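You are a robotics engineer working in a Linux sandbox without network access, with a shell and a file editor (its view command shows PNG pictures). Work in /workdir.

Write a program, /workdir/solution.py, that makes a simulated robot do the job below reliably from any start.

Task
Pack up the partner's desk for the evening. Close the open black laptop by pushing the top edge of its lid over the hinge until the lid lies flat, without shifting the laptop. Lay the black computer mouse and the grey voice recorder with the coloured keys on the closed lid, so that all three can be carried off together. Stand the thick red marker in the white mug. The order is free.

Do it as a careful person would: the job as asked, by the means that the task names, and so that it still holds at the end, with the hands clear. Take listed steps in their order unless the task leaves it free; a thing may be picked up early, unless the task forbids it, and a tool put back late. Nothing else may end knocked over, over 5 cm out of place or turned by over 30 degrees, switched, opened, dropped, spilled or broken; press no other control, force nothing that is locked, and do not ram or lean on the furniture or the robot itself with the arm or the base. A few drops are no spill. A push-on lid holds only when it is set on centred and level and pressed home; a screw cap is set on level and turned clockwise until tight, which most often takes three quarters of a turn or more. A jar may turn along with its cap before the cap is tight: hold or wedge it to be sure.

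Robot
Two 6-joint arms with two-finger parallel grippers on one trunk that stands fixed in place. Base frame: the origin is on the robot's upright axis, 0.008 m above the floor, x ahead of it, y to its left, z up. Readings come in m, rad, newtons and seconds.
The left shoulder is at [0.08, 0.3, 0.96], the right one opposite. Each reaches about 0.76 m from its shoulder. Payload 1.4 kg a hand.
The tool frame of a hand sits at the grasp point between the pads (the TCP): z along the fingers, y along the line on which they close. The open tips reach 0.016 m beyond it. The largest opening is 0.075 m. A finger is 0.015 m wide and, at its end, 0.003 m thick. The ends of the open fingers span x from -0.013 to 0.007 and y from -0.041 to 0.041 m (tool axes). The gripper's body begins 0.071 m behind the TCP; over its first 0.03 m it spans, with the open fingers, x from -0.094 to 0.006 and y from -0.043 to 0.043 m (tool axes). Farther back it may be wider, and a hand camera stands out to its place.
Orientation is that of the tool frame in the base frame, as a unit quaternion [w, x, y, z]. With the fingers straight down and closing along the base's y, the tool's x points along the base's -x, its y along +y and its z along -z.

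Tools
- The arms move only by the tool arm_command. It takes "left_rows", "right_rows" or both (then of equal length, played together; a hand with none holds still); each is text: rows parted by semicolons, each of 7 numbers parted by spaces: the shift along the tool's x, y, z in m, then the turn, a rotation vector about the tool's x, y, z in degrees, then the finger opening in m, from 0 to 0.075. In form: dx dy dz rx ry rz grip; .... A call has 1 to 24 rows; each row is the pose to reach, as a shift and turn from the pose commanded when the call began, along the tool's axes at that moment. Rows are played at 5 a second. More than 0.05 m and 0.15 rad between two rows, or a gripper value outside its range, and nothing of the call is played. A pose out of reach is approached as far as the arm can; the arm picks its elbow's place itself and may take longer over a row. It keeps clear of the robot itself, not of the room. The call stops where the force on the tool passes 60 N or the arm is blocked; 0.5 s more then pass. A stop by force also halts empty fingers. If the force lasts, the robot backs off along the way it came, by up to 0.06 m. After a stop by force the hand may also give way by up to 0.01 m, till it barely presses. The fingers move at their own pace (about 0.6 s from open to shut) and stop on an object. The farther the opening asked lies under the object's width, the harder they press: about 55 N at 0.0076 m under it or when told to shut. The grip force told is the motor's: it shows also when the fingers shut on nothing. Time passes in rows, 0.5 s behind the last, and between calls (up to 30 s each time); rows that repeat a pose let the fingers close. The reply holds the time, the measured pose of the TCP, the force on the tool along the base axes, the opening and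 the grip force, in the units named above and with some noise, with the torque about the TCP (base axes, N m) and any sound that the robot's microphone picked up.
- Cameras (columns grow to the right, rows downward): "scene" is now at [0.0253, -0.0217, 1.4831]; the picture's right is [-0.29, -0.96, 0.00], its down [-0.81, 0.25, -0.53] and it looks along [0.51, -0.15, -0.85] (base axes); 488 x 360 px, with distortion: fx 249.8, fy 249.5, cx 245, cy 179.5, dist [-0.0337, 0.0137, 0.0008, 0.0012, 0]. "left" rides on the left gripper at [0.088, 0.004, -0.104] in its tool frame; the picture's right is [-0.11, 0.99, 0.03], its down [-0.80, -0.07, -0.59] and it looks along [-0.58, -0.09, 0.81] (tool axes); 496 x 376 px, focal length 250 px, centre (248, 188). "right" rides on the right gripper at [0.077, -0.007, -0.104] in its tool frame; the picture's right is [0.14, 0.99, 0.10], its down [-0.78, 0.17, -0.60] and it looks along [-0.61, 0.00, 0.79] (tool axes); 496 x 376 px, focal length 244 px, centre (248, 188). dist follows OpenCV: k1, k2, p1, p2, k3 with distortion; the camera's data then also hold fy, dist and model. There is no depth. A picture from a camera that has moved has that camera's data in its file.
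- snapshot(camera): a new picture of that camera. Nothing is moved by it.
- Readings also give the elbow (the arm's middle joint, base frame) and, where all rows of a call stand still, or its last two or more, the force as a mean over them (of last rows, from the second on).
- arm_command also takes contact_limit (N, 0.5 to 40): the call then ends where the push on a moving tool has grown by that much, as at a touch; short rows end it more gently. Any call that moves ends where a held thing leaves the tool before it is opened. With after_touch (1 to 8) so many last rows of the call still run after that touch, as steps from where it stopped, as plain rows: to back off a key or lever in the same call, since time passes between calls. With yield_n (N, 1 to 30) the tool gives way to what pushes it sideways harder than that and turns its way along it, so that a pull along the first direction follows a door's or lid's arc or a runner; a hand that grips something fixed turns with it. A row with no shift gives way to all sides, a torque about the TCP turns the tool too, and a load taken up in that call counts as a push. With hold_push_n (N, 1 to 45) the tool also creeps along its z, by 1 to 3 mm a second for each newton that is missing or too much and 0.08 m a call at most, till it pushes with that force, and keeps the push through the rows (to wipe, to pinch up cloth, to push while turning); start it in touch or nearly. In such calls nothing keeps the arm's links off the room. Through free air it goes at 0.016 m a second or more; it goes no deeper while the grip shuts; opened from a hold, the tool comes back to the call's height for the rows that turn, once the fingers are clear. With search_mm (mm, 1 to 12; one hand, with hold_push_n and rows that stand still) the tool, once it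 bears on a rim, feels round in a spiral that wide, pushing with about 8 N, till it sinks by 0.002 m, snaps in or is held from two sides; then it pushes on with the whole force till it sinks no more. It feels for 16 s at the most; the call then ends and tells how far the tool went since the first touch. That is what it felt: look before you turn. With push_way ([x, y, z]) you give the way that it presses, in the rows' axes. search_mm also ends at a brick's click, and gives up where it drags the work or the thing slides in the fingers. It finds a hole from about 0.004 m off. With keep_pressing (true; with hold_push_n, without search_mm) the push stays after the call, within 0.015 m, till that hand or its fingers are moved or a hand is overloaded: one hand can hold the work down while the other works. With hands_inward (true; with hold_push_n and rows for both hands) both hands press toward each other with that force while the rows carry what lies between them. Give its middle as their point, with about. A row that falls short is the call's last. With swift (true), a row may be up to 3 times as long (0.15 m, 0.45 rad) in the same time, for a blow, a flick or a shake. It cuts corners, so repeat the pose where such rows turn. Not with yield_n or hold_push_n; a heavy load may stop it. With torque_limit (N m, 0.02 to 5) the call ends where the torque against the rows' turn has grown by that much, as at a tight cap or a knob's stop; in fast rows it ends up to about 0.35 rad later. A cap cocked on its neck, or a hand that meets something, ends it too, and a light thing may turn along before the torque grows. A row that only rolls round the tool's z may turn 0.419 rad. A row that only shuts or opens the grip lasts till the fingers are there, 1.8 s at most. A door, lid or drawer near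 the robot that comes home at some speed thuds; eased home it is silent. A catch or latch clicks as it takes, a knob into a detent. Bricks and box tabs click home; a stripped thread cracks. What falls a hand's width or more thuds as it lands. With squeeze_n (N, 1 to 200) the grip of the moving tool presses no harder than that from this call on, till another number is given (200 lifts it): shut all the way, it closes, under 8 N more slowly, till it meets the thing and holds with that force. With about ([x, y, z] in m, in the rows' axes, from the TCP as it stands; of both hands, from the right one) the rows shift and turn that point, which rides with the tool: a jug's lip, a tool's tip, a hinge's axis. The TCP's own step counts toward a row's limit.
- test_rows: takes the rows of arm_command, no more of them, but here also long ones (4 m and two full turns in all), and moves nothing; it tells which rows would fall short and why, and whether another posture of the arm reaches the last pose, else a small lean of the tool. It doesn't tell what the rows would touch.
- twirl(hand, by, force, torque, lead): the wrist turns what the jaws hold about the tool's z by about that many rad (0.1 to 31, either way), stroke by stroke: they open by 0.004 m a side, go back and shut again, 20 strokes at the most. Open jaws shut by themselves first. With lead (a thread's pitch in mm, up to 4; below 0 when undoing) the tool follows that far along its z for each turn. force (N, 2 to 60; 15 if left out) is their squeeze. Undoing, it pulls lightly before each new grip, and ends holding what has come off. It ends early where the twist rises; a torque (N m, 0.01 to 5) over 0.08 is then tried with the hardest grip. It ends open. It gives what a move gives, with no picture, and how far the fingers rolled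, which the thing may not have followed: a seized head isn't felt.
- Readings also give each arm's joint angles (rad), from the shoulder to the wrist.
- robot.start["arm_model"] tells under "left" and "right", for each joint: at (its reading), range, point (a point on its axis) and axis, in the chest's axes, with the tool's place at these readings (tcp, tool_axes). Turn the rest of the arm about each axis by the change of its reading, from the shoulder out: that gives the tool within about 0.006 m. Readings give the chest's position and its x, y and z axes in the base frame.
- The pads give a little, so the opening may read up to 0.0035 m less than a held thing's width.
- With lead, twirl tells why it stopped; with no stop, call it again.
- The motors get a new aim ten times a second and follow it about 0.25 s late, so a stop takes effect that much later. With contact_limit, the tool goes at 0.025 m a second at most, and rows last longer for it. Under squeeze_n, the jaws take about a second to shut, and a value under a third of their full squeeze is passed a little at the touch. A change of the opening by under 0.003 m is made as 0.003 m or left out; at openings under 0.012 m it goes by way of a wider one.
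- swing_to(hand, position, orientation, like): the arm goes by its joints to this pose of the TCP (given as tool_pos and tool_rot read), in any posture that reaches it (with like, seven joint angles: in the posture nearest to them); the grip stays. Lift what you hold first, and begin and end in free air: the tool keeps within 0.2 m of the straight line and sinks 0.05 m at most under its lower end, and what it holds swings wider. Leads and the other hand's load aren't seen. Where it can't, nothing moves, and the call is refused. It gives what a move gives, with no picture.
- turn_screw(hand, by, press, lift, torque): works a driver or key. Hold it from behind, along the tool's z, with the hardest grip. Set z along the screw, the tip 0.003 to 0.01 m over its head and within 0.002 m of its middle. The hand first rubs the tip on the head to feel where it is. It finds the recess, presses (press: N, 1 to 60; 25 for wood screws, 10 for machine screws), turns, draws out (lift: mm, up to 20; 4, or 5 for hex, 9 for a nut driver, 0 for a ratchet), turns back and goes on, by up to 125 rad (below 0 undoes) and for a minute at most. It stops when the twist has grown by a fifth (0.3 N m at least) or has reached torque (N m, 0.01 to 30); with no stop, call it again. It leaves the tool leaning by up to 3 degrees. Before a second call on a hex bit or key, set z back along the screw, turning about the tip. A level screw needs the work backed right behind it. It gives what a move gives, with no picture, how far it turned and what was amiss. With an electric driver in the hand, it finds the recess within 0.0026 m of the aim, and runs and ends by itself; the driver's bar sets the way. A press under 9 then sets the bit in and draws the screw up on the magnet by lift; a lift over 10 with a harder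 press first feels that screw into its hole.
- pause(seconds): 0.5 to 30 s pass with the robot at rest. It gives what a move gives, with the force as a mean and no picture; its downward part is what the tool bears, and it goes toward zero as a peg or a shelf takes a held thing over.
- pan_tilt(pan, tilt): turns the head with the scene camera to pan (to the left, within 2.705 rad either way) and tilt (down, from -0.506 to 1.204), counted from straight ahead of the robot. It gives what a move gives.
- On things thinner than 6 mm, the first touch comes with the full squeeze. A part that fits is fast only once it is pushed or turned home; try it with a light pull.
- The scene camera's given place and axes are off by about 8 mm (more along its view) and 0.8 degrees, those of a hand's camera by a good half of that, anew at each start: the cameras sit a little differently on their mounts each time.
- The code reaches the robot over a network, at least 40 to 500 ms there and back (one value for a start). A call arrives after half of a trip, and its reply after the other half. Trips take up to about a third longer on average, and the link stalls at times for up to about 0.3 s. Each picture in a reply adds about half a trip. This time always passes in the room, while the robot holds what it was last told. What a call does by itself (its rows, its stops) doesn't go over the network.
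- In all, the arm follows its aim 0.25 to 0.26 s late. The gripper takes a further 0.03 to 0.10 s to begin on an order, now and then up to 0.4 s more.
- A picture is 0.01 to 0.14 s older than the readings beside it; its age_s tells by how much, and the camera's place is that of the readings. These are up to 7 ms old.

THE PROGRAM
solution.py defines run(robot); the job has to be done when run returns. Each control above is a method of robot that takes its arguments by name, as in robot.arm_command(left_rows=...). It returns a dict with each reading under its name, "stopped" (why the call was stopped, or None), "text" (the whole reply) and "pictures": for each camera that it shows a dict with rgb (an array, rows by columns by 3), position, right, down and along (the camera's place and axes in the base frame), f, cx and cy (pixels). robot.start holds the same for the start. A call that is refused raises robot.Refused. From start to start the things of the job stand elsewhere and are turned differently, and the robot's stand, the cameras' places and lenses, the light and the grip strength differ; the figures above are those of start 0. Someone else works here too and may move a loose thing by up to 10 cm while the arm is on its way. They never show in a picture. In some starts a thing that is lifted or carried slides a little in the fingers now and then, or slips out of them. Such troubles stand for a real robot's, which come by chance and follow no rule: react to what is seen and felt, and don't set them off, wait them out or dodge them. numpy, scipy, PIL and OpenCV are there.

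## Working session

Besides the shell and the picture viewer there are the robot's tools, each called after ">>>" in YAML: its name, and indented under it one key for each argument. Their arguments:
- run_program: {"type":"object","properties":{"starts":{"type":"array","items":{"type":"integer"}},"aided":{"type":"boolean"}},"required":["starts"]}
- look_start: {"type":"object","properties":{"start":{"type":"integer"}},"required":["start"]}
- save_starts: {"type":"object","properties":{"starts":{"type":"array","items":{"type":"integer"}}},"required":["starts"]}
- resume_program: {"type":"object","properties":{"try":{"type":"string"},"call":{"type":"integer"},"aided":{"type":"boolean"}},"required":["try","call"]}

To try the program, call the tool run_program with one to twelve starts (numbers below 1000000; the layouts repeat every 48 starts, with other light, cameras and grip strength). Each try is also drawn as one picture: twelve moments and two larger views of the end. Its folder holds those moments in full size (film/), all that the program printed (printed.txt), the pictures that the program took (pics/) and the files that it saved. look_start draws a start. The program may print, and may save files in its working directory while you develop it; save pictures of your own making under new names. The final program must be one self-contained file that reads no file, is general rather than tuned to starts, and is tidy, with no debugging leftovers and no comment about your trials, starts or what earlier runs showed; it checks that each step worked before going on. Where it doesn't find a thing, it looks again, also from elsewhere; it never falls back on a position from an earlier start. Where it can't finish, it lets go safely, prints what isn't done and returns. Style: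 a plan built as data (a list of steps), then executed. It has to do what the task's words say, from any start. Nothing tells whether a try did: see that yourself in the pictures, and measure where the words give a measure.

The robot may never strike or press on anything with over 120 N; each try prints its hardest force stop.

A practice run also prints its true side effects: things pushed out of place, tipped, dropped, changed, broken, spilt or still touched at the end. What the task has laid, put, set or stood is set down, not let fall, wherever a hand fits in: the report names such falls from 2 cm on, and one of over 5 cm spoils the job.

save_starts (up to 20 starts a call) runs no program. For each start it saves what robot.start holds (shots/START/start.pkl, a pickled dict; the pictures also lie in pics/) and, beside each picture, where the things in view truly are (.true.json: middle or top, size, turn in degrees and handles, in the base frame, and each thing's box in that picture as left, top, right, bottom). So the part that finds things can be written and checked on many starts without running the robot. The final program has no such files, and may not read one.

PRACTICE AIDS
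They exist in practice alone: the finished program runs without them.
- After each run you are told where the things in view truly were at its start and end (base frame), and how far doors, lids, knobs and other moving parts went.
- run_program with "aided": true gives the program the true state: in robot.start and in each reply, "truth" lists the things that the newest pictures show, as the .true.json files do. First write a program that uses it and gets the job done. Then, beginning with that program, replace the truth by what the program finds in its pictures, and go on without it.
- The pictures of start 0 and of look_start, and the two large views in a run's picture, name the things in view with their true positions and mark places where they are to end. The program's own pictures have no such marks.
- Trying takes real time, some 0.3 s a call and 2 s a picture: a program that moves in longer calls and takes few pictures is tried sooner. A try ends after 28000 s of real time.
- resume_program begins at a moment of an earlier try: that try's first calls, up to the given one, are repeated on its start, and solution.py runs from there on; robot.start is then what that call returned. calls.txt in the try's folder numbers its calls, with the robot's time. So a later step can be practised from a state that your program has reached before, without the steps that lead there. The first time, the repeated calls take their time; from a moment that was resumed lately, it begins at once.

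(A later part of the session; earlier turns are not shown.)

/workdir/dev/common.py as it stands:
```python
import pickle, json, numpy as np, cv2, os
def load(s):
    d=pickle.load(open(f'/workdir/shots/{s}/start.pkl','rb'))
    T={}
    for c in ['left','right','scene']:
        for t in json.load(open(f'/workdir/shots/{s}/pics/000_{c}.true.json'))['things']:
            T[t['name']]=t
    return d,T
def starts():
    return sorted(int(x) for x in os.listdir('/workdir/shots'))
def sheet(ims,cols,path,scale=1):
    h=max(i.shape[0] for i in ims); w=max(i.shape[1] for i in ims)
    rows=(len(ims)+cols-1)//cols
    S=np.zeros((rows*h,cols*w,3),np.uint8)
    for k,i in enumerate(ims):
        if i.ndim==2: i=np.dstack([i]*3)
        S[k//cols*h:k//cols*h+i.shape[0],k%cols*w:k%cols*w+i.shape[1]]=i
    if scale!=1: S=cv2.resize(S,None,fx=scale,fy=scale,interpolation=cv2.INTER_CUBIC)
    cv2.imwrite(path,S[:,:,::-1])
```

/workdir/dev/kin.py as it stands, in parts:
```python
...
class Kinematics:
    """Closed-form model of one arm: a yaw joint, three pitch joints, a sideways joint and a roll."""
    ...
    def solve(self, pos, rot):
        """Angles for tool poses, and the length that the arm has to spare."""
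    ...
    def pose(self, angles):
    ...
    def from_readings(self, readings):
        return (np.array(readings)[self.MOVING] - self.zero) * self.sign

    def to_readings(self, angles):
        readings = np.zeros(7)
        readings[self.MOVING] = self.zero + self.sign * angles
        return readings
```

```bash
cd /workdir; ls runs/004_start0 runs/004_start0/film; ls runs/004_start0/pics | head -5; grep -v -E "^(left_|right_|chest|head)" runs/004_start0/printed.txt | head -42 | cut -c1-700; head -5 runs/004_start0/calls.txt | cut -c1-200
```

```text
runs/004_start0:
calls.txt
film
film.png
log.pkl
pics
printed.txt
solution.py

runs/004_start0/film:
00_0s.png
01_5s.png
02_8s.png
03_13s.png
04_17s.png
05_20s.png
06_24s.png
07_27s.png
08_38s.png
09_48s.png
10_54s.png
11_62s.png
000_left.json
000_left.png
000_right.json
000_right.png
000_scene.json
swing t 0.9 None err [ 0.7  0.3 -1.8] [ 0.1  0.2 -0.3] F [0.0, 1.0, -2.3] 0.075 []
time: 0.9
{'stopped': <class 'NoneType'>, 'text': <class 'str'>, 'time': <class 'float'>, 'left_tool_pos': <class 'list'>, 'left_tool_rot': <class 'list'>, 'left_force': <class 'list'>, 'left_moment': <class 'list'>, 'left_width': <class 'float'>, 'left_grasp_force': <class 'float'>, 'left_joint angles': <class 'list'>, 'left_elbow': <class 'list'>, 'right_tool_pos': <class 'list'>, 'right_tool_rot': <class 'list'>, 'right_force': <class 'list'>, 'right_moment': <class 'list'>, 'right_width': <class 'float'>, 'right_grasp_force': <class 'float'>, 'right_joint angles': <class 'list'>, 'right_elbow': <class 'list'>, 'chest position': <class 'list'>, 'chest axes': <class 'list'>, 'head pan, tilt': <class
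 1.599, 1.054, 1.569, -0.717]
swing t 4.0 None err [0.9 0.8 4.4] [-0.  -0.6  0.1] F [0.1, -1.7, 0.3] 0.075 []
move t 5.2 None err [0.9 0.8 4.5] [-0.  -0.6  0.1] F [0.7, 0.1, 1.9] 0.075 []
swing t 6.8 None err [ 0.9 -0.4  1.3] [-0.1 -0.2  0.1] F [0.2, 0.1, 2.5] 0.075 []
move t 7.8 None err [ 0.7 -0.1  1.3] [-0.1 -0.2  0.1] F [1.6, 0.4, 0.4] 0.075 []
swing t 9.3 None err [ 1.  -0.6  1.4] [-0.   0.1 -0. ] F [2.5, 1.9, 3.2] 0.075 []
move t 10.3 None err [ 1.  -0.1  1.4] [-0.   0.   0.1] F [0.9, 1.2, 1.9] 0.075 []
swing t 11.6 None err [0.8 0.7 0.2] [ 0.  -0.1 -0. ] F [-2.7, 0.0, -1.2] 0.075 []
move t 12.6 None err [0.8 0.3 0.2] [ 0.  -0.1 -0. ] F [0.4, 0.0, -0.8] 0.075 []
swing t 13.9 None err [ 0.5  0.4 -0.6] [ 0.1 -0.  -0.2] F [-0.4, -1.5, -0.3] 0.075 []
move t 14.9 None err [ 0.5  0.2 -0.6] [ 0.1 -0.  -0.2] F [0.2, -0.4, 0.1] 0.075 []
swing t 16.2 None err [ 1.1 -0.1 -0.6] [ 0.3 -0.4  0. ] F [0.2, -0.2, -1.2] 0.075 []
move t 17.2 None err [ 0.7  0.3 -1.2] [ 0.2 -0.1 -0.1] F [-0.8, -0.7, -0.9] 0.075 []
swing t 18.2 None err [ 0.7  0.3 -1.2] [ 0.2 -0.1 -0.1] F [-0.7, -0.3, -0.5] 0.075 []
move t 19.7 None err [ 0.7  0.3 -1.2] [ 0.2 -0.1 -0.1] F [0.2, -0.7, -0.1] 0.0 []
swing t 21.0 None err [ 0.7  0.  -0. ] [ 0.  -0.1 -0. ] F [2.0, 0.2, 1.9] 0.0 []
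move t 22.0 None err [ 0.7 -0.1 -0. ] [ 0.1 -0.3 -0. ] F [0.9, 1.3, 1.2] 0.0 []
swing t 23.2 None err [ 0.8 -0.4 -1.1] [ 0.2 -0.1 -0.2] F [0.5, 0.2, 1.4] 0.0 []
move t 24.2 None err [ 0.8 -0.1 -1. ] [ 0.1 -0.1 -0. ] F [1.7, 0.1, 0.4] 0.0 []
swing t 26.2 None err [ 0.5  0.5 -1.7] [-0.2  0.4  0.1] F [-0.2, 0.2, 1.9] 0.0 []
move t 27.2 None err [ 0.5  0.1 -1.6] [-0.2  0.4  0.1] F [1.0, -0.3, 1.3] 0.0 []
taken ['stopped', 'text', 'taken', 'truth', 'pictures']
swing t 28.7 None err [-0.8  0.7  1.7] [-0.2 -0.1 -0.1] F [-7.0, 0.4, -1.1] 0.0 []
move t 30.1 None err [-0.3  0.5  1.6] [-0.1 -0.3 -0.1] F [0.6, -0.6, 0.3] 0.075 []
time: 30.1
left joints allow a turn about the tool's z of: [2.094, -2.094]
(0, 0, -0.03) t 31.3 None err [-0.1  0.1  5. ] [-0.1 -0.9 -0.2] F [-0.5, 0.2, 1.1] 0.075 []
(0.002, 0, 0) t 32.6 None err [-2.7  0.4  1.8] [-0.1 -0.3 -0.1] F [-3.8, -0.6, -1.1] 0.075 []
(0.002, 0, 0) t 33.6 None err [-2.2 -0.1  1.9] [-0.1 -0.3 -0.2] F [-3.9, 0.7, -0.5] 0.075 []
(0.002, 0, 0) t 34.6 None err [-1.3  0.2  1.4] [-0.1 -0.5 -0.2] F [-4.2, 0.6, -0.2] 0.075 []
(0.004, 0, 0) t 35.7 None err [-2.1  0.1  1.6] [-0.1 -0.5 -0.2] F [-4.7, 0.7, -0.5] 0.075 []
(-0.004, 0, 0) t 36.7 None err [0.3 0.1 0.3] [-0.1 -0.3 -0.2] F [2.9, 0.0, 0.1] 0.075 []
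(-0.004, 0, 0) t 37.7 None err [-0.9  0.4 -3.4] [-0.1  0.6 -0.1] F [5.2, 0.5, -0.1] 0.075 []
(0, 0.003, 0) t 38.8 None err [-0.8 -1.7 -3.2] [-0.1  0.5  0. ] F [4.2, 0.1, 0.9] 0.075 []
(0, 0.003, 0) t 39.8 None err [-0.8 -2.  -3. ] [-0.1  0.5  0.1] F [3.0, -0.5, -0.3] 0.075 []
(0, -0.003, 0) t 40.9 None err [-0.5  0.1 -3.2] [-0.1  0.5 -0.1] F [4.3, 0.6, -0.6] 0.075 []
(0, -0.003, 0) t 41.9 None err [-0.9  1.4 -3. ] [-0.1  0.5  0. ] F [3.5, 1.4, -0.7] 0.075 []
(0, -0.003, 0) t 43.1 None err [-0.9  1.2 -2.9] [-0.1  0.5 -0.1] F [3.3, 0.6, 0.1] 0.075 []
(0, 0, 0.003) t 44.1 None err [-2.3  1.  -5.4] [-0.1  0.8 -0.1] F [-0.7, -0.5, -2.8] 0.075 []
1 0.9 s swing_to
2 2.6 s pan_tilt
3 4.0 s swing_to
4 5.2 s arm_command
5 5.4 s snapshot
```

View /workdir/runs/004_start0/film.png

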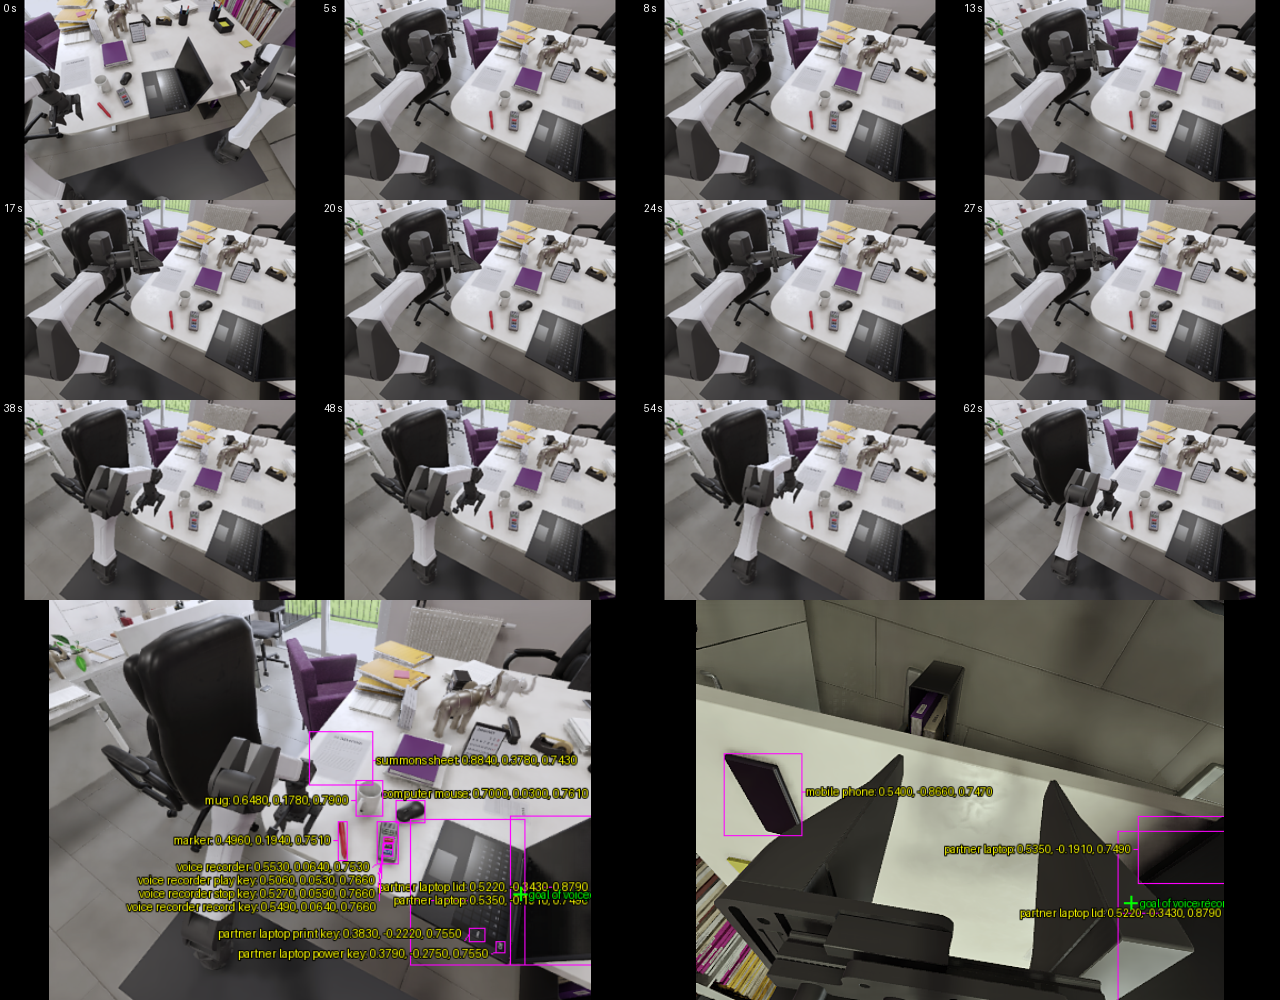

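```bash
cd /workdir/dev; cat >> common.py <<'E'
from scipy.spatial.transform import Rotation
from scipy.optimize import least_squares
import itertools
np.set_printoptions(precision=4,suppress=True,linewidth=160)
def rotm(q): return Rotation.from_quat(q,scalar_first=True).as_matrix()
def proj(c,P,dp=np.zeros(3),w=np.zeros(3)):
    A=np.array([c['right'],c['down'],c['along']])@Rotation.from_rotvec(w).as_matrix().T
    q=(np.asarray(P)-c['position']-dp)@A.T; x=q[...,0]/q[...,2];y=q[...,1]/q[...,2]
    if 'dist' in c:
        k1,k2,p1,p2,k3=c['dist'];r=x*x+y*y;g=1+k1*r+k2*r*r
        x,y=x*g+2*p1*x*y+p2*(r+2*x*x),y*g+p1*(r+2*y*y)+2*p2*x*y
    return np.stack([c['cx']+c['f']*x,c['cy']+c.get('fy',c['f'])*y],-1)
def corners(t):
    return np.array(list(itertools.product([-.5,.5],repeat=3)))*t['size']@Rotation.from_euler('z',t['yaw'],degrees=True).as_matrix().T+t['centre']
def truecam(c,things):
    H,W=c['rgb'].shape[:2]
    def res(x):
        out=[]
        for t in things:
            b=np.array(t['box'],float); ok=(b>[0,0,0,0])&(b<[W-1,H-1,W-1,H-1])
            if t['name'] in('mug','marker','computer mouse','voice recorder','mobile phone'):
                u=proj(c,corners(t),x[:3],x[3:]); out+=list((np.r_[u.min(0),u.max(0)]-b)[ok])
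            elif t['name'].endswith('key') and ok.all():
                out+=list(proj(c,t['centre'],x[:3],x[3:])-(b[:2]+b[2:])/2)
        return np.r_[out,x[:3]/0.03]
    r=least_squares(res,np.zeros(6),loss='soft_l1'); return r.x,np.sqrt(np.mean(r.fun**2)),len(r.fun)-3
E
python3 -c "
from common import *
for s in starts()[:22]:
    d,T=load(s); out=''
    for h in ['left','scene']:
        c=d['pictures'][h]; th=json.load(open(f'/workdir/shots/{s}/pics/000_{h}.true.json'))['things']
        x,e,n=truecam(c,th)
        tcp=c['position']+x[:3]+Rotation.from_rotvec(x[3:]).apply(d['left_tool_pos']-c['position'])-d['left_tool_pos']
        out+=f' {h} {np.round(x[:3]*1000)} {np.round(np.degrees(x[3:]),1)} tcp {np.round(tcp*1000)} e{e:.1f} n{n}'
    print(s,out)
log=pickle.load(open('/workdir/runs/004_start0/log.pkl','rb'))
for tag,r in log:
    if tag=='hand':
        c=r['pictures']['left']; x,e,n=truecam(c,r['truth']) if 'box' in r['truth'][0] and isinstance(r['truth'][0]['box'],list) else (print(r['truth'][0]),0,0)
        print(x,e,n)
"
```

```text
Traceback (most recent call last):
  File "<string>", line 7, in <module>
    x,e,n=truecam(c,th)
          ~~~~~~~^^^^^^
  File "/workdir/dev/common.py", line 45, in truecam
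    r=least_squares(res,np.zeros(6),loss='soft_l1'); return r.x,np.sqrt(np.mean(r.fun**2)),len(r.fun)-3
  File "/workdir/dev/common.py", line 39, in res
    b=np.array(t['box'],float); ok=(b>[0,0,0,0])&(b<[W-1,H-1,W-1,H-1])
               ~^^^^^^^
KeyError: 'box'
```

```bash
cd /workdir/dev; sed -i "s/        for t in things:/        for t in things:\n            if 'box' not in t: continue/" common.py
python3 -c "
from common import *
for s in starts()[:20]:
    d,T=load(s); out=''
    for h in ['left','scene']:
        c=d['pictures'][h]; th=json.load(open(f'/workdir/shots/{s}/pics/000_{h}.true.json'))['things']
        x,e,n=truecam(c,th)
        tcp=c['position']+x[:3]+Rotation.from_rotvec(x[3:]).apply(d['left_tool_pos']-c['position'])-d['left_tool_pos']
        out+=f' {h} {np.round(x[:3]*1000)} {np.round(np.degrees(x[3:]),1)} tcp {np.round(tcp*1000)} e{e:.1f} n{n}'
    print(s,out)
log=pickle.load(open('/workdir/runs/004_start0/log.pkl','rb'))
for tag,r in log:
    if tag=='hand':
        c=r['pictures']['left']; print(r['truth'][0])
        x,e,n=truecam(c,r['truth'])
        print(x[:3]*1000,np.degrees(x[3:]),e,n)
"
```

```text
0  left [-36. -28.   3.] [ 2.8 -5.8  6.2] tcp [-26. -13.  13.] e13.3 n22 scene [-16.  -1.  -4.] [ 0.4 -1.3  0.3] tcp [-4.  4.  6.] e2.2 n30
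1  left [-41. -20. -13.] [ 2.4 -7.2  6.4] tcp [-29.  -6.  -2.] e7.6 n22 scene [-52.   6.  -3.] [ 0.  -3.3 -0.1] tcp [-18.   6.  20.] e2.6 n26
2  left [-29. -12.   4.] [-0.5 -4.   5. ] tcp [-22.  -5.  10.] e7.0 n20 scene [-41.  24.  79.] [-2.7  0.5  0.1] tcp [-47.  -4.  61.] e2.4 n22
3  left [-16.   9.  -9.] [-2.4 -1.3  0.8] tcp [-13.   6.  -7.] e9.2 n22 scene [-66.  -9. -48.] [ 0.9 -6.4  1. ] tcp [-7.  7.  1.] e2.7 n24
4  left [-41. -17.  -3.] [-0.6 -8.5  5.6] tcp [-25. -10.  10.] e10.3 n22 scene [-20.  60.  40.] [-6.3 -1.   0.5] tcp [-13.  -5.  14.] e1.6 n22
5  left [-25.   9. -38.] [-0.8 -8.  -3.3] tcp [-12.   2. -25.] e12.2 n17 scene [-16.  -2.   5.] [-0.  -2.2 -0.6] tcp [10. -6. 20.] e2.6 n24
6  left [-44. -48. -16.] [ 5.5 -7.3  7.7] tcp [-32. -26.  -4.] e16.1 n20 scene [-16.  -2.  12.] [-0.9  0.1 -0.4] tcp [-15. -14.   7.] e2.1 n30
7  left [-19.  14. -11.] [-1.1 -5.8  0.1] tcp [-9. 12. -2.] e11.6 n22 scene [-48.  15. -15.] [-0.2 -3.7  0.4] tcp [-12.  16.   8.] e2.1 n26
8  left [-13.  -6.  10.] [ 2.3 -2.   1.7] tcp [-10.   1.  12.] e2.9 n18 scene [-19. -30.   2.] [ 0.9 -1.4  0.4] tcp [ -6. -18.  15.] e2.3 n24
9  left [-29.  -6. -14.] [ 1.4 -5.5  1.8] tcp [-19.  -1.  -6.] e11.1 n22 scene [-55.  -3.  -6.] [ 0.5 -3.   0.4] tcp [-26.   5.  17.] e4.2 n22
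10  left [-14.  -7.   6.] [ 2.2 -2.3  1.9] tcp [-10.  -0.   9.] e13.1 n22 scene [-20. -21.  -7.] [ 1.4 -1.1  0.5] tcp [-12.  -3.   8.] e5.0 n28
11  left [-17.  -6.   8.] [ 2.1 -1.1  1.8] tcp [-15.   1.  10.] e7.0 n18 scene [-36. -11.  17.] [ 0.5 -1.6 -0.2] tcp [-18.  -7.  31.] e3.5 n24
12  left [-35. -11.  -5.] [ 2.2 -5.8  4. ] tcp [-25.  -1.   4.] e11.4 n22 scene [-49. -15. -31.] [ 0.3 -3.9  1.2] tcp [-16.  -3.  -3.] e1.9 n26
13  left [-38. -11. -13.] [ 3.7 -9.1  1.9] tcp [-22.  -1.   0.] e5.7 n15 scene [-22. -14.  -8.] [ 0.2 -2.2 -0. ] tcp [  2. -13.   7.] e2.9 n26
14  left [-15. -86.  39.] [11.2  2.3  9.3] tcp [-20. -52.  36.] e6.2 n18 scene [-30.  -5.  11.] [0.7 0.2 0.1] tcp [-33.   4.  14.] e2.4 n26
15  left [-52. -31. -12.] [ 1.7 -8.7  7.8] tcp [-37. -17.   0.] e11.6 n22 scene [-61.  -0.   5.] [-1.  -3.3 -0.2] tcp [-26. -13.  22.] e2.2 n18
16  left [ 3.  6. 11.] [ 0.1  0.7 -2.1] tcp [ 1.  3. 10.] e6.3 n18 scene [ -3. -14.  34.] [0.6 0.1 1. ] tcp [-9. -1. 37.] e3.0 n22
17  left [-21.  19. -23.] [-3.8 -5.7 -3.7] tcp [-12.   8. -13.] e11.5 n22 scene [-28.   0.  -6.] [ 0.1 -1.9  0.4] tcp [-11.   4.   6.] e2.6 n30
18  left [-27.  -2.  10.] [ 0.4 -3.4  4.8] tcp [-20.   7.  15.] e13.9 n22 scene [-27. -19.   6.] [ 1.  -0.6  0.2] tcp [-22.  -7.  16.] e2.4 n24
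19  left [-53. -46.   5.] [ 4.3 -4.2  2.3] tcp [-45. -35.  11.] e5.1 n18 scene [-31.   7.  -7.] [-0.6 -1.  -0.1] tcp [-21.  -0.  -4.] e2.3 n16
{'name': 'partner laptop lid', 'centre': [0.522, -0.343, 0.879], 'handles': [[0.519, -0.371, 0.987]], 'moves': 'turns', 'axis': [1.0, -0.08, 0.01], 'pivot': [0.526, -0.311, 0.762], 'now': 105.0, 'shut_open': [0.0, 105.0]}
[0. 0. 0.] [0. 0. 0.] 0.0 0
{'name': 'partner laptop lid', 'centre': [0.522, -0.343, 0.879], 'handles': [[0.519, -0.371, 0.987]], 'moves': 'turns', 'axis': [1.0, -0.08, 0.01], 'pivot': [0.526, -0.311, 0.762], 'now': 105.0, 'shut_open': [0.0, 105.0]}
[0. 0. 0.] [0. 0. 0.] 0.0 0
{'name': 'partner laptop lid', 'centre': [0.522, -0.343, 0.879], 'handles': [[0.519, -0.371, 0.987]], 'moves': 'turns', 'axis': [1.0, -0.08, 0.01], 'pivot': [0.526, -0.311, 0.762], 'now': 105.0, 'shut_open': [0.0, 105.0]}
[0. 0. 0.] [0. 0. 0.] 0.0 0
{'name': 'partner laptop lid', 'centre': [0.522, -0.343, 0.879], 'handles': [[0.519, -0.371, 0.987]], 'moves': 'turns', 'axis': [1.0, -0.08, 0.01], 'pivot': [0.526, -0.311, 0.762], 'now': 105.0, 'shut_open': [0.0, 105.0]}
[0. 0. 0.] [0. 0. 0.] 0.0 0
{'name': 'partner laptop lid', 'centre': [0.522, -0.343, 0.879], 'handles': [[0.519, -0.371, 0.987]], 'moves': 'turns', 'axis': [1.0, -0.08, 0.01], 'pivot': [0.526, -0.311, 0.762], 'now': 105.0, 'shut_open': [0.0, 105.0]}
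[0. 0. 0.] [0. 0. 0.] 0.0 0
```

```bash
cd /workdir/dev; cat > exp2.py <<'E'

import pickle
def quat(R): return [float(x) for x in Rotation.from_matrix(R).as_quat(scalar_first=True)]
def rotm(q): return Rotation.from_quat(q,scalar_first=True).as_matrix()
def run(robot):
    log=[]
    K={h:Kinematics(robot.start['arm_model'][h],np.array(robot.start['chest position'])) for h in ('left','right')}
    def swing(h,a):
        k=K[h];p,R=k.pose(np.array(a))
        return robot.swing_to(hand=h,position=[float(x) for x in p],orientation=quat(R),like=[float(x) for x in k.to_readings(np.array(a))])
    robot.pan_tilt(pan=0.4,tilt=0.95)
    for g in (0.075,0.0):
      for roll in ([-2.0,-1.57,-1.0,-0.6,0,0.5,1.0,1.57,2.0] if g else [2.0,1.0,-0.6]):
        swing('left',[-0.1,-2.0,2.2,-0.2,1.5,roll])
        r=robot.arm_command(left_rows='0 0 0 0 0 0 %f'%g)
        log.append((r,robot.snapshot(camera='scene')['pictures']['scene']))
    log.append((r,robot.snapshot(camera='left')['pictures']['left']))
    pickle.dump(log,open('log.pkl','wb'))
E
cat kin.py exp2.py > ../solution.py
```

```text
(no output)
```

>>> run_program:
  starts: [29]
  aided: true

```text
start 29: the program ran to its end; ended at 35 s after 38 calls; force stops 0; side effects: none; picture: runs/005_start29/film.png
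truly, at the start (base frame, m): partner laptop lid middle [0.518, -0.396, 0.892], turned to 105.0 degrees (shut 0.0, open 105.0); computer mouse middle [0.611, 0.072, 0.774], turned 163.0 degrees; partner laptop middle [0.518, -0.243, 0.762], turned -180.0 degrees; voice recorder middle [0.461, 0.123, 0.766], turned 169.0 degrees; marker middle [0.481, 0.337, 0.764], turned -116.0 degrees; mug middle [0.622, 0.19, 0.802], turned 23.0 degrees; voice recorder play key middle [0.47, 0.17, 0.779], slid to -0.0 (shut 0.0, open 0.002); voice recorder stop key middle [0.466, 0.149, 0.779], slid to -0.0 (shut 0.0, open 0.002); voice recorder record key middle [0.462, 0.127, 0.779], slid to -0.0 (shut 0.0, open 0.002); partner laptop power key middle [0.369, -0.34, 0.769], slid to -0.0 (shut 0.0, open 0.002); partner laptop print key middle [0.369, -0.286, 0.769], slid to -0.0 (shut 0.0, open 0.002); mobile phone middle [0.453, -0.837, 0.76], turned -92.0 degrees
truly, at the end (base frame, m): partner laptop lid middle [0.518, -0.396, 0.892], turned to 105.0 degrees (shut 0.0, open 105.0); computer mouse middle [0.611, 0.072, 0.774], turned 163.0 degrees; partner laptop middle [0.518, -0.243, 0.762], turned -180.0 degrees; voice recorder middle [0.461, 0.123, 0.766], turned 169.0 degrees; mug middle [0.622, 0.19, 0.802], turned 23.0 degrees; partner laptop power key middle [0.369, -0.34, 0.769], slid to -0.0 (shut 0.0, open 0.002); partner laptop print key middle [0.369, -0.286, 0.769], slid to -0.0 (shut 0.0, open 0.002); mobile phone middle [0.453, -0.837, 0.76], turned -92.0 degrees; voice recorder record key middle [0.462, 0.127, 0.779], slid to -0.0 (shut 0.0, open 0.002); voice recorder stop key middle [0.466, 0.149, 0.779], slid to -0.0 (shut 0.0, open 0.002)
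truly, parts that move: partner laptop lid turns from 0 (shut) to 105 (open) degrees: 105 at the start, 105 to 105 on the way, 105 at the end; voice recorder play key slides from 0 (shut) to 2 (open) mm: -0 at the start, -0 to -0 on the way, -0 at the end; voice recorder stop key slides from 0 (shut) to 2 (open) mm: -0 at the start, -0 to -0 on the way, -0 at the end; voice recorder record key slides from 0 (shut) to 2 (open) mm: -0 at the start, -0 to -0 on the way, -0 at the end; partner laptop power key slides from 0 (shut) to 2 (open) mm: -0 at the start, -0 to -0 on the way, -0 at the end; partner laptop print key slides from 0 (shut) to 2 (open) mm: -0 at the start, -0 to -0 on the way, -0 at the end
```

```bash
cd /workdir/dev; ls ../runs; cat > shape.py <<'E'
from common import *
import glob
log=pickle.load(open(sorted(glob.glob('/workdir/runs/*start29/log.pkl'))[0],'rb'))
ims=[]
Z=2.5
for r,c in log[:-1]:
    R=rotm(r['left_tool_rot']);p=np.array(r['left_tool_pos'])
    o=(proj(c,p+R@[-0.044,0,-0.10])-[100,90]).astype(int)
    im=cv2.warpAffine(c['rgb'],np.array([[Z,0,-Z*o[0]],[0,Z,-Z*o[1]]]),(500,450),flags=cv2.INTER_CUBIC)
    im=(255*(im/255.)**0.6).astype(np.uint8)
    view=R.T@(p-c['position']); 
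    for z in np.arange(0,-0.21,-0.02):
        for s in np.arange(-0.12,0.121,0.02):
            q=[s,0,z] if abs(view[1])>abs(view[0]) else [0,s,z]
            u=(proj(c,p+R@q)-o)*Z
            cv2.circle(im,tuple(np.round(u).astype(int)),1,(255,0,0) if abs(s)<1e-6 or abs(z+0.1)<1e-6 else ((0,255,0) if abs(view[1])>abs(view[0]) else (0,100,255)),-1)
    ims.append(im)
sheet([ims[i] for i in (0,3,4,5,6,8,9,10,11)],3,'/tmp/a.png')
E
python3 shape.py
```

```text
002_start1
004_start0
005_start29
```

View /tmp/a.png

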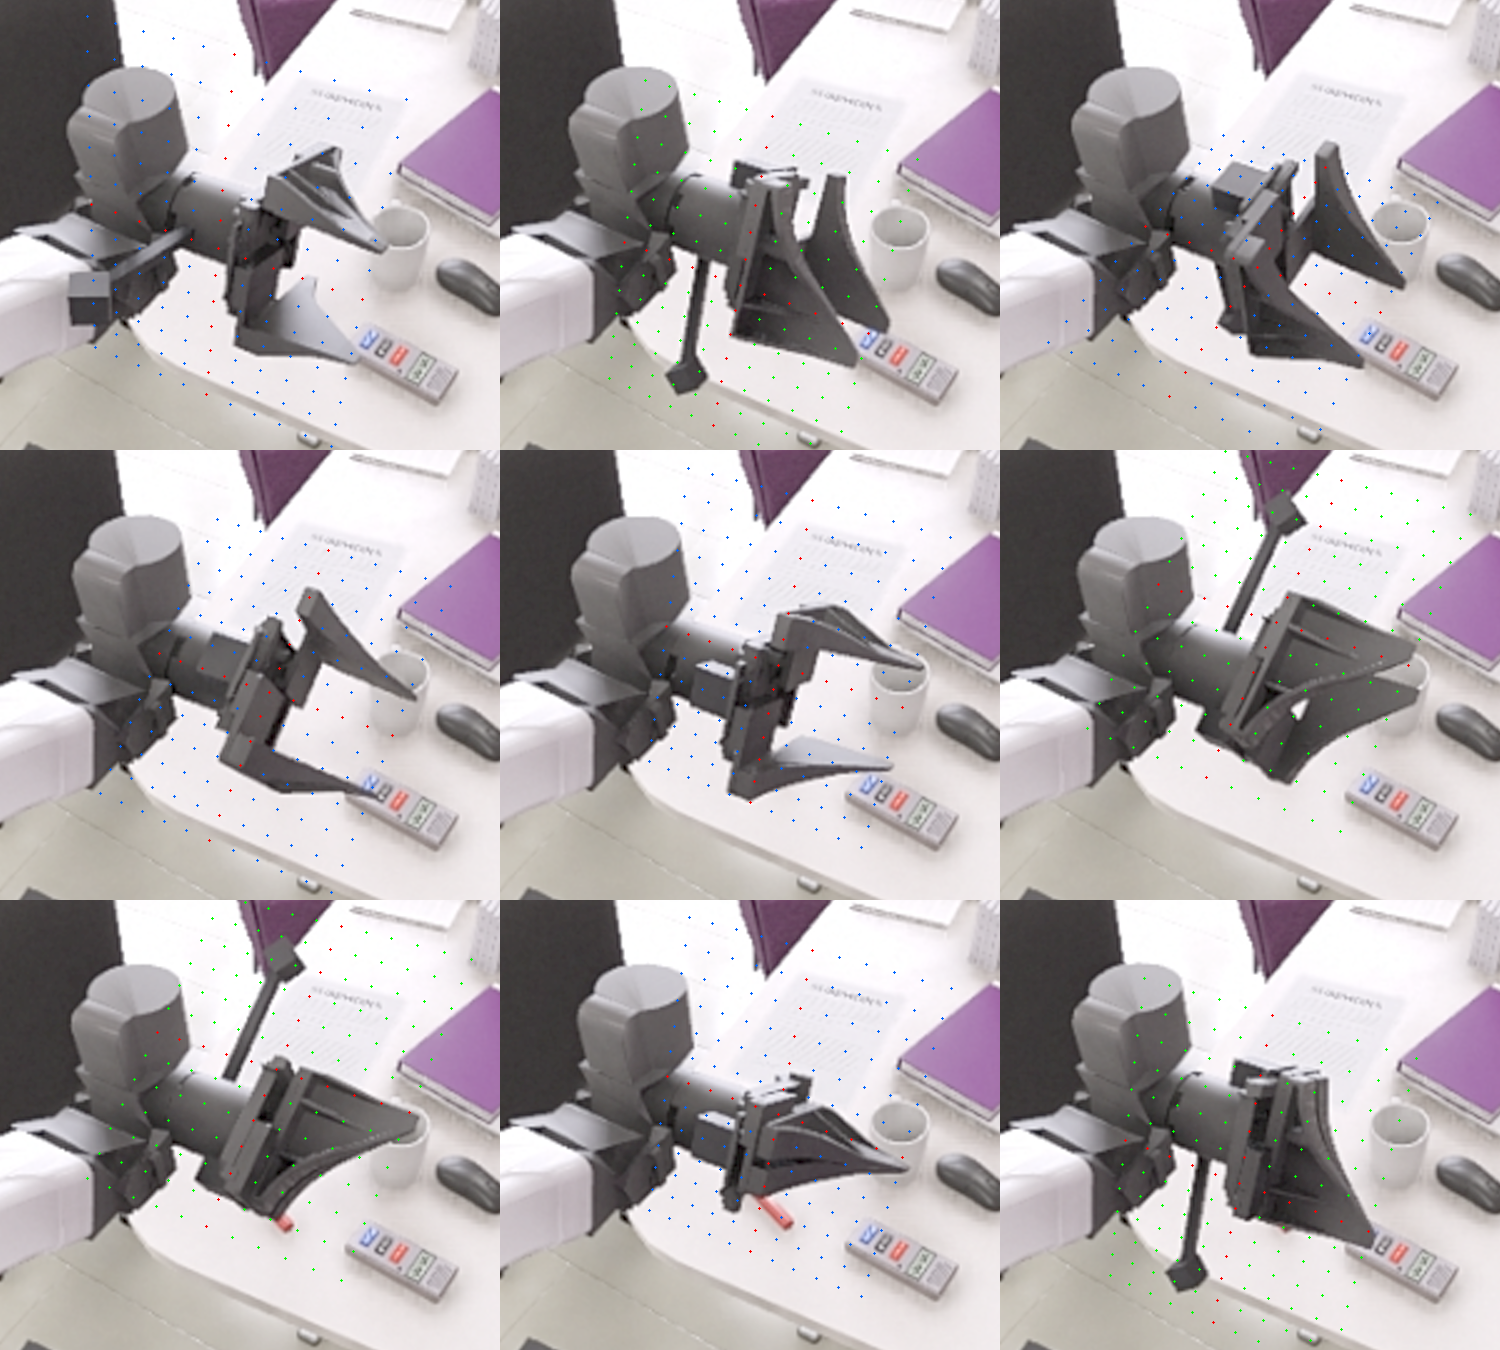

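```bash
cd /workdir/dev; python3 -c "
from common import *
ys=np.arange(-0.1,0.1,0.00025); zs=np.arange(0.03,-0.1,-0.00025)
Y,Z=np.meshgrid(ys,zs); P=np.stack([0*Y+0.006,Y,Z],-1)
out=[]
for h in ['left','right']:
  acc=0;n=0
  for s in starts():
    d,T=load(s); c=d['pictures'][h];R=rotm(d[h+'_tool_rot'])
    u=proj(c,P@R.T+d[h+'_tool_pos']).astype(np.float32)
    acc=acc+cv2.remap(c['rgb'],u[...,0],u[...,1],cv2.INTER_LINEAR).astype(float);n+=1
  im=(255*(acc/n/255)**0.7).astype(np.uint8)
  for y in np.arange(-0.1,0.1,0.01):
    for z in np.arange(0.03,-0.1,-0.01):
        cv2.circle(im,(int(round((y+0.1)/0.00025)),int(round((0.03-z)/0.00025))),2,(255,0,0) if abs(y)<1e-6 or abs(z)<1e-6 else (0,255,0),-1)
  out.append(im)
sheet(out,2,'/tmp/a.png')
ims=[]
for s in starts():
    d,T=load(s); c=d['pictures']['scene']; u=proj(c,T['mug']['centre'])
    im=cv2.warpAffine(c['rgb'],np.array([[2.5,0,85-2.5*u[0]],[0,2.5,85-2.5*u[1]]]),(170,170),flags=cv2.INTER_CUBIC); cv2.putText(im,str(s),(2,165),0,0.5,(255,0,0),1); ims.append(im)
sheet(ims,9,'/tmp/b.png')
"
```

```text
(no output)
```

View /tmp/a.png

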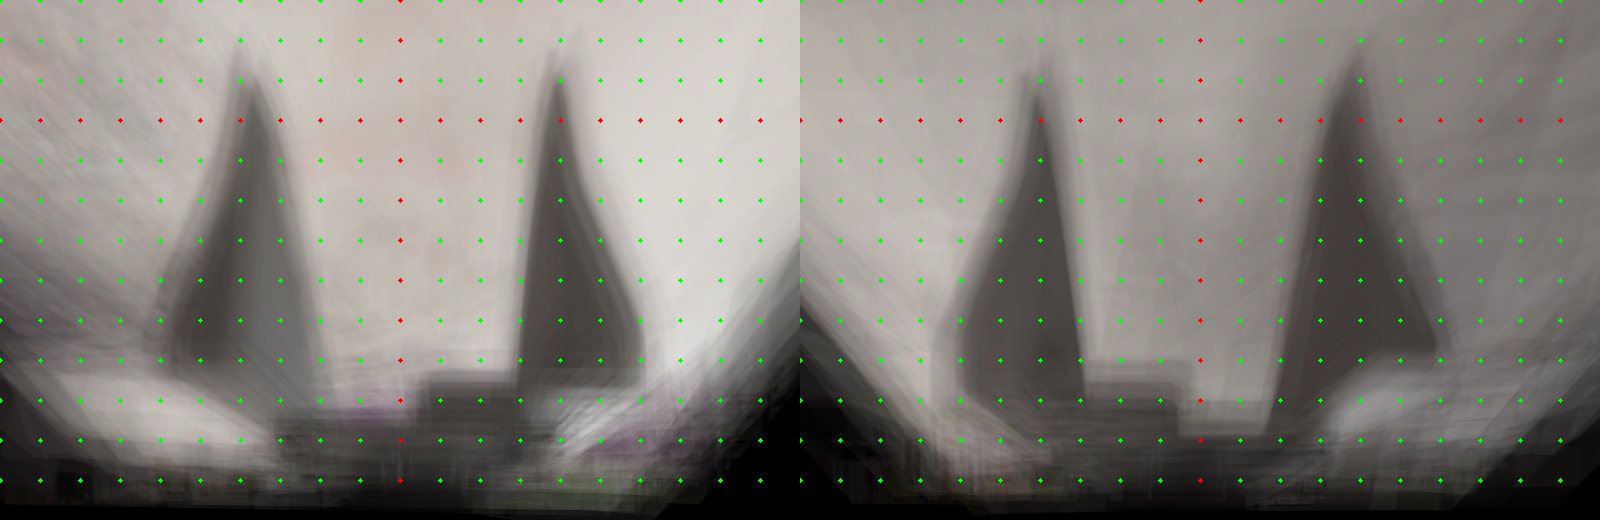

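View /tmp/b.png

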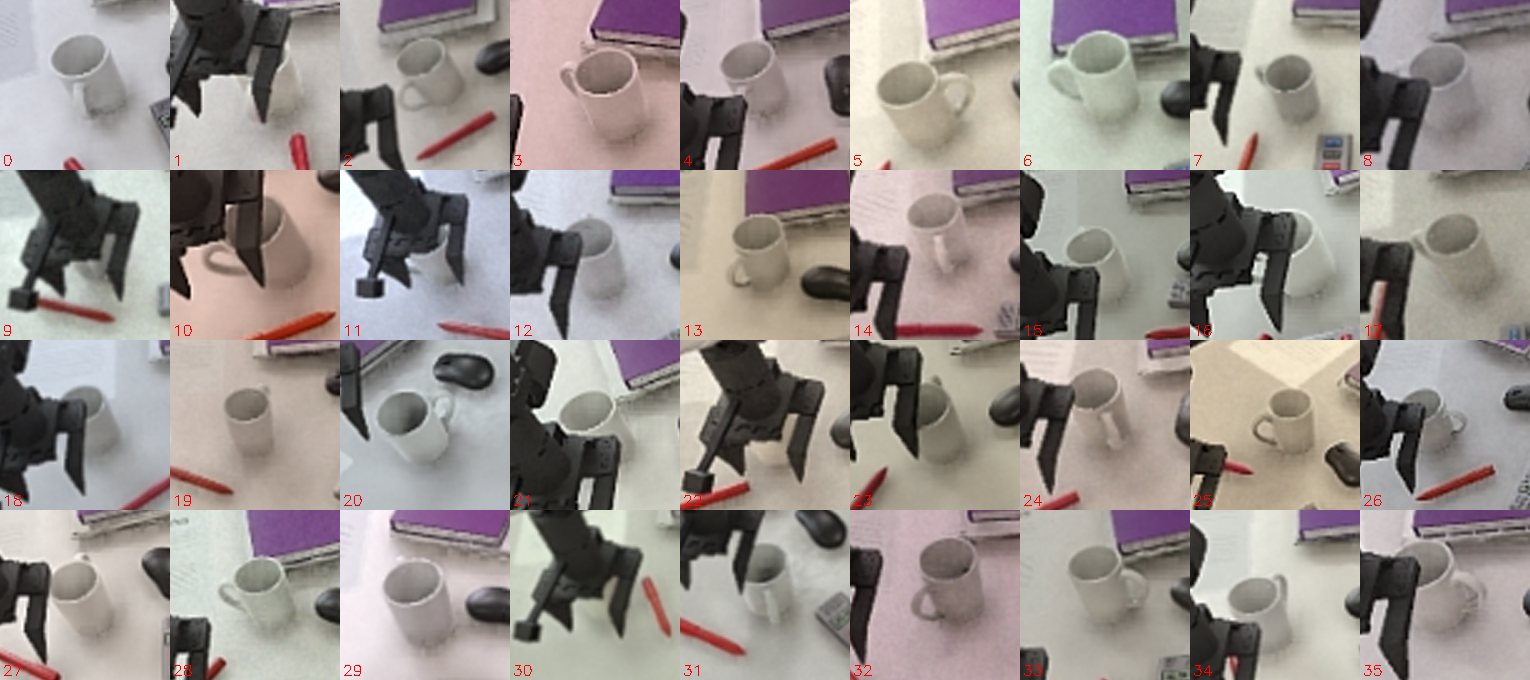

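```bash
cd /workdir/dev; python3 -c "
from common import *
from kin import *
log=pickle.load(open('/workdir/runs/004_start0/log.pkl','rb'))
d=log[0][1]; k=Kinematics(d['arm_model']['left'],np.array(d['chest position']))
D=np.diag([-1.,1,-1]); p=np.array([0.4,0.3,0.92]); last=k.solve(p,D)[0]
for tag,r in log:
    if tag.startswith('('):
        p=p+eval(tag); a=k.solve(p,D)[0]; m=k.solve(np.array(r['left_tool_pos']),rotm(r['left_tool_rot']))[0]
        print(np.round((a-last)*1000).astype(int),'lag',np.round((a-m)*1000).astype(int),np.round((a-k.from_readings(r['left_joint angles']))*1000).astype(int)); last=a
"
```

```text
[   0   24   86 -110    0    0] lag [-1 20 -7  3 -2 -5] [ 0 21 -6  3 -2 -3]
[  0   8 -11   4   0   0] lag [ -2  18 -18   6  -2  -4] [ -2  16 -17   5  -2  -3]
[  0   8 -11   4   0   0] lag [  0  16 -15   5  -2  -4] [  0  17 -16   6  -2  -3]
[  0   8 -11   4   0   0] lag [ -1  14 -14   8  -2  -5] [  0  15 -16   9  -2  -3]
[  0  15 -23   8   0   0] lag [ -1  17 -18   9  -2  -5] [  0  16 -19  10  -2  -3]
[  0 -15  23  -8   0   0] lag [-1  5 -5  6 -2 -5] [ 0  3 -3  3 -2 -3]
[  0 -15  23  -8   0   0] lag [ -2 -10  -2   1  -2  -4] [ -2 -10   0   0  -2  -3]
[8 0 0 0 0 8] lag [ 4 -8 -3  3 -2  4] [ 2 -9 -1  2 -2  4]
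[8 0 0 0 0 8] lag [ 4 -7 -3  2 -2  6] [ 5 -9 -1  2 -2  6]
[-8  0  0  0  0 -8] lag [-1 -9 -1  2 -2 -3] [ 0 -9 -1  2 -2 -2]
[-8  0  0  0  0 -8] lag [-4 -7 -3  2 -2 -4] [-5 -9 -1  2 -2 -5]
[-8  0  0  0  0 -8] lag [-4 -7 -3  2 -2 -6] [-5 -9 -1  2 -2 -6]
[ 0 -3 -8 11  0  0] lag [ -3 -10 -10   6  -2  -5] [ -5 -12  -9   5  -2  -6]
[ 0 -3 -8 11  0  0] lag [ -4 -11 -12   9  -2  -6] [ -5 -11 -10   7  -2  -6]
[ 0 -3 -8 11  0  0] lag [ -3 -11 -10   8  -2  -5] [ -3 -11 -10   7  -2  -5]
[  0   3   8 -11   0   0] lag [-4 -9 -2  1 -2 -6] [-5 -9 -2  0 -2 -5]
[  0   3   8 -11   0   0] lag [-3 -6  6 -4 -2 -5] [-3 -6  6 -4 -2 -5]
[-370  114 -176   62    0 -370] lag [-2  8 -7 11 -8 -8] [-3  5 -4  8 -9 -8]
[  60  391 -681  289    0   60] lag [ 3 15  1  6 -8  5] [ 1 14  3  4 -7  4]
[ 418 -145  266 -120    0  418] lag [ 0  1 -9  7  2  6] [  1   1 -10   8   2   4]
[   7  -28  461 -433    0    7] lag [6 1 1 4 3 8] [ 4  3 -1  6  2  8]
```

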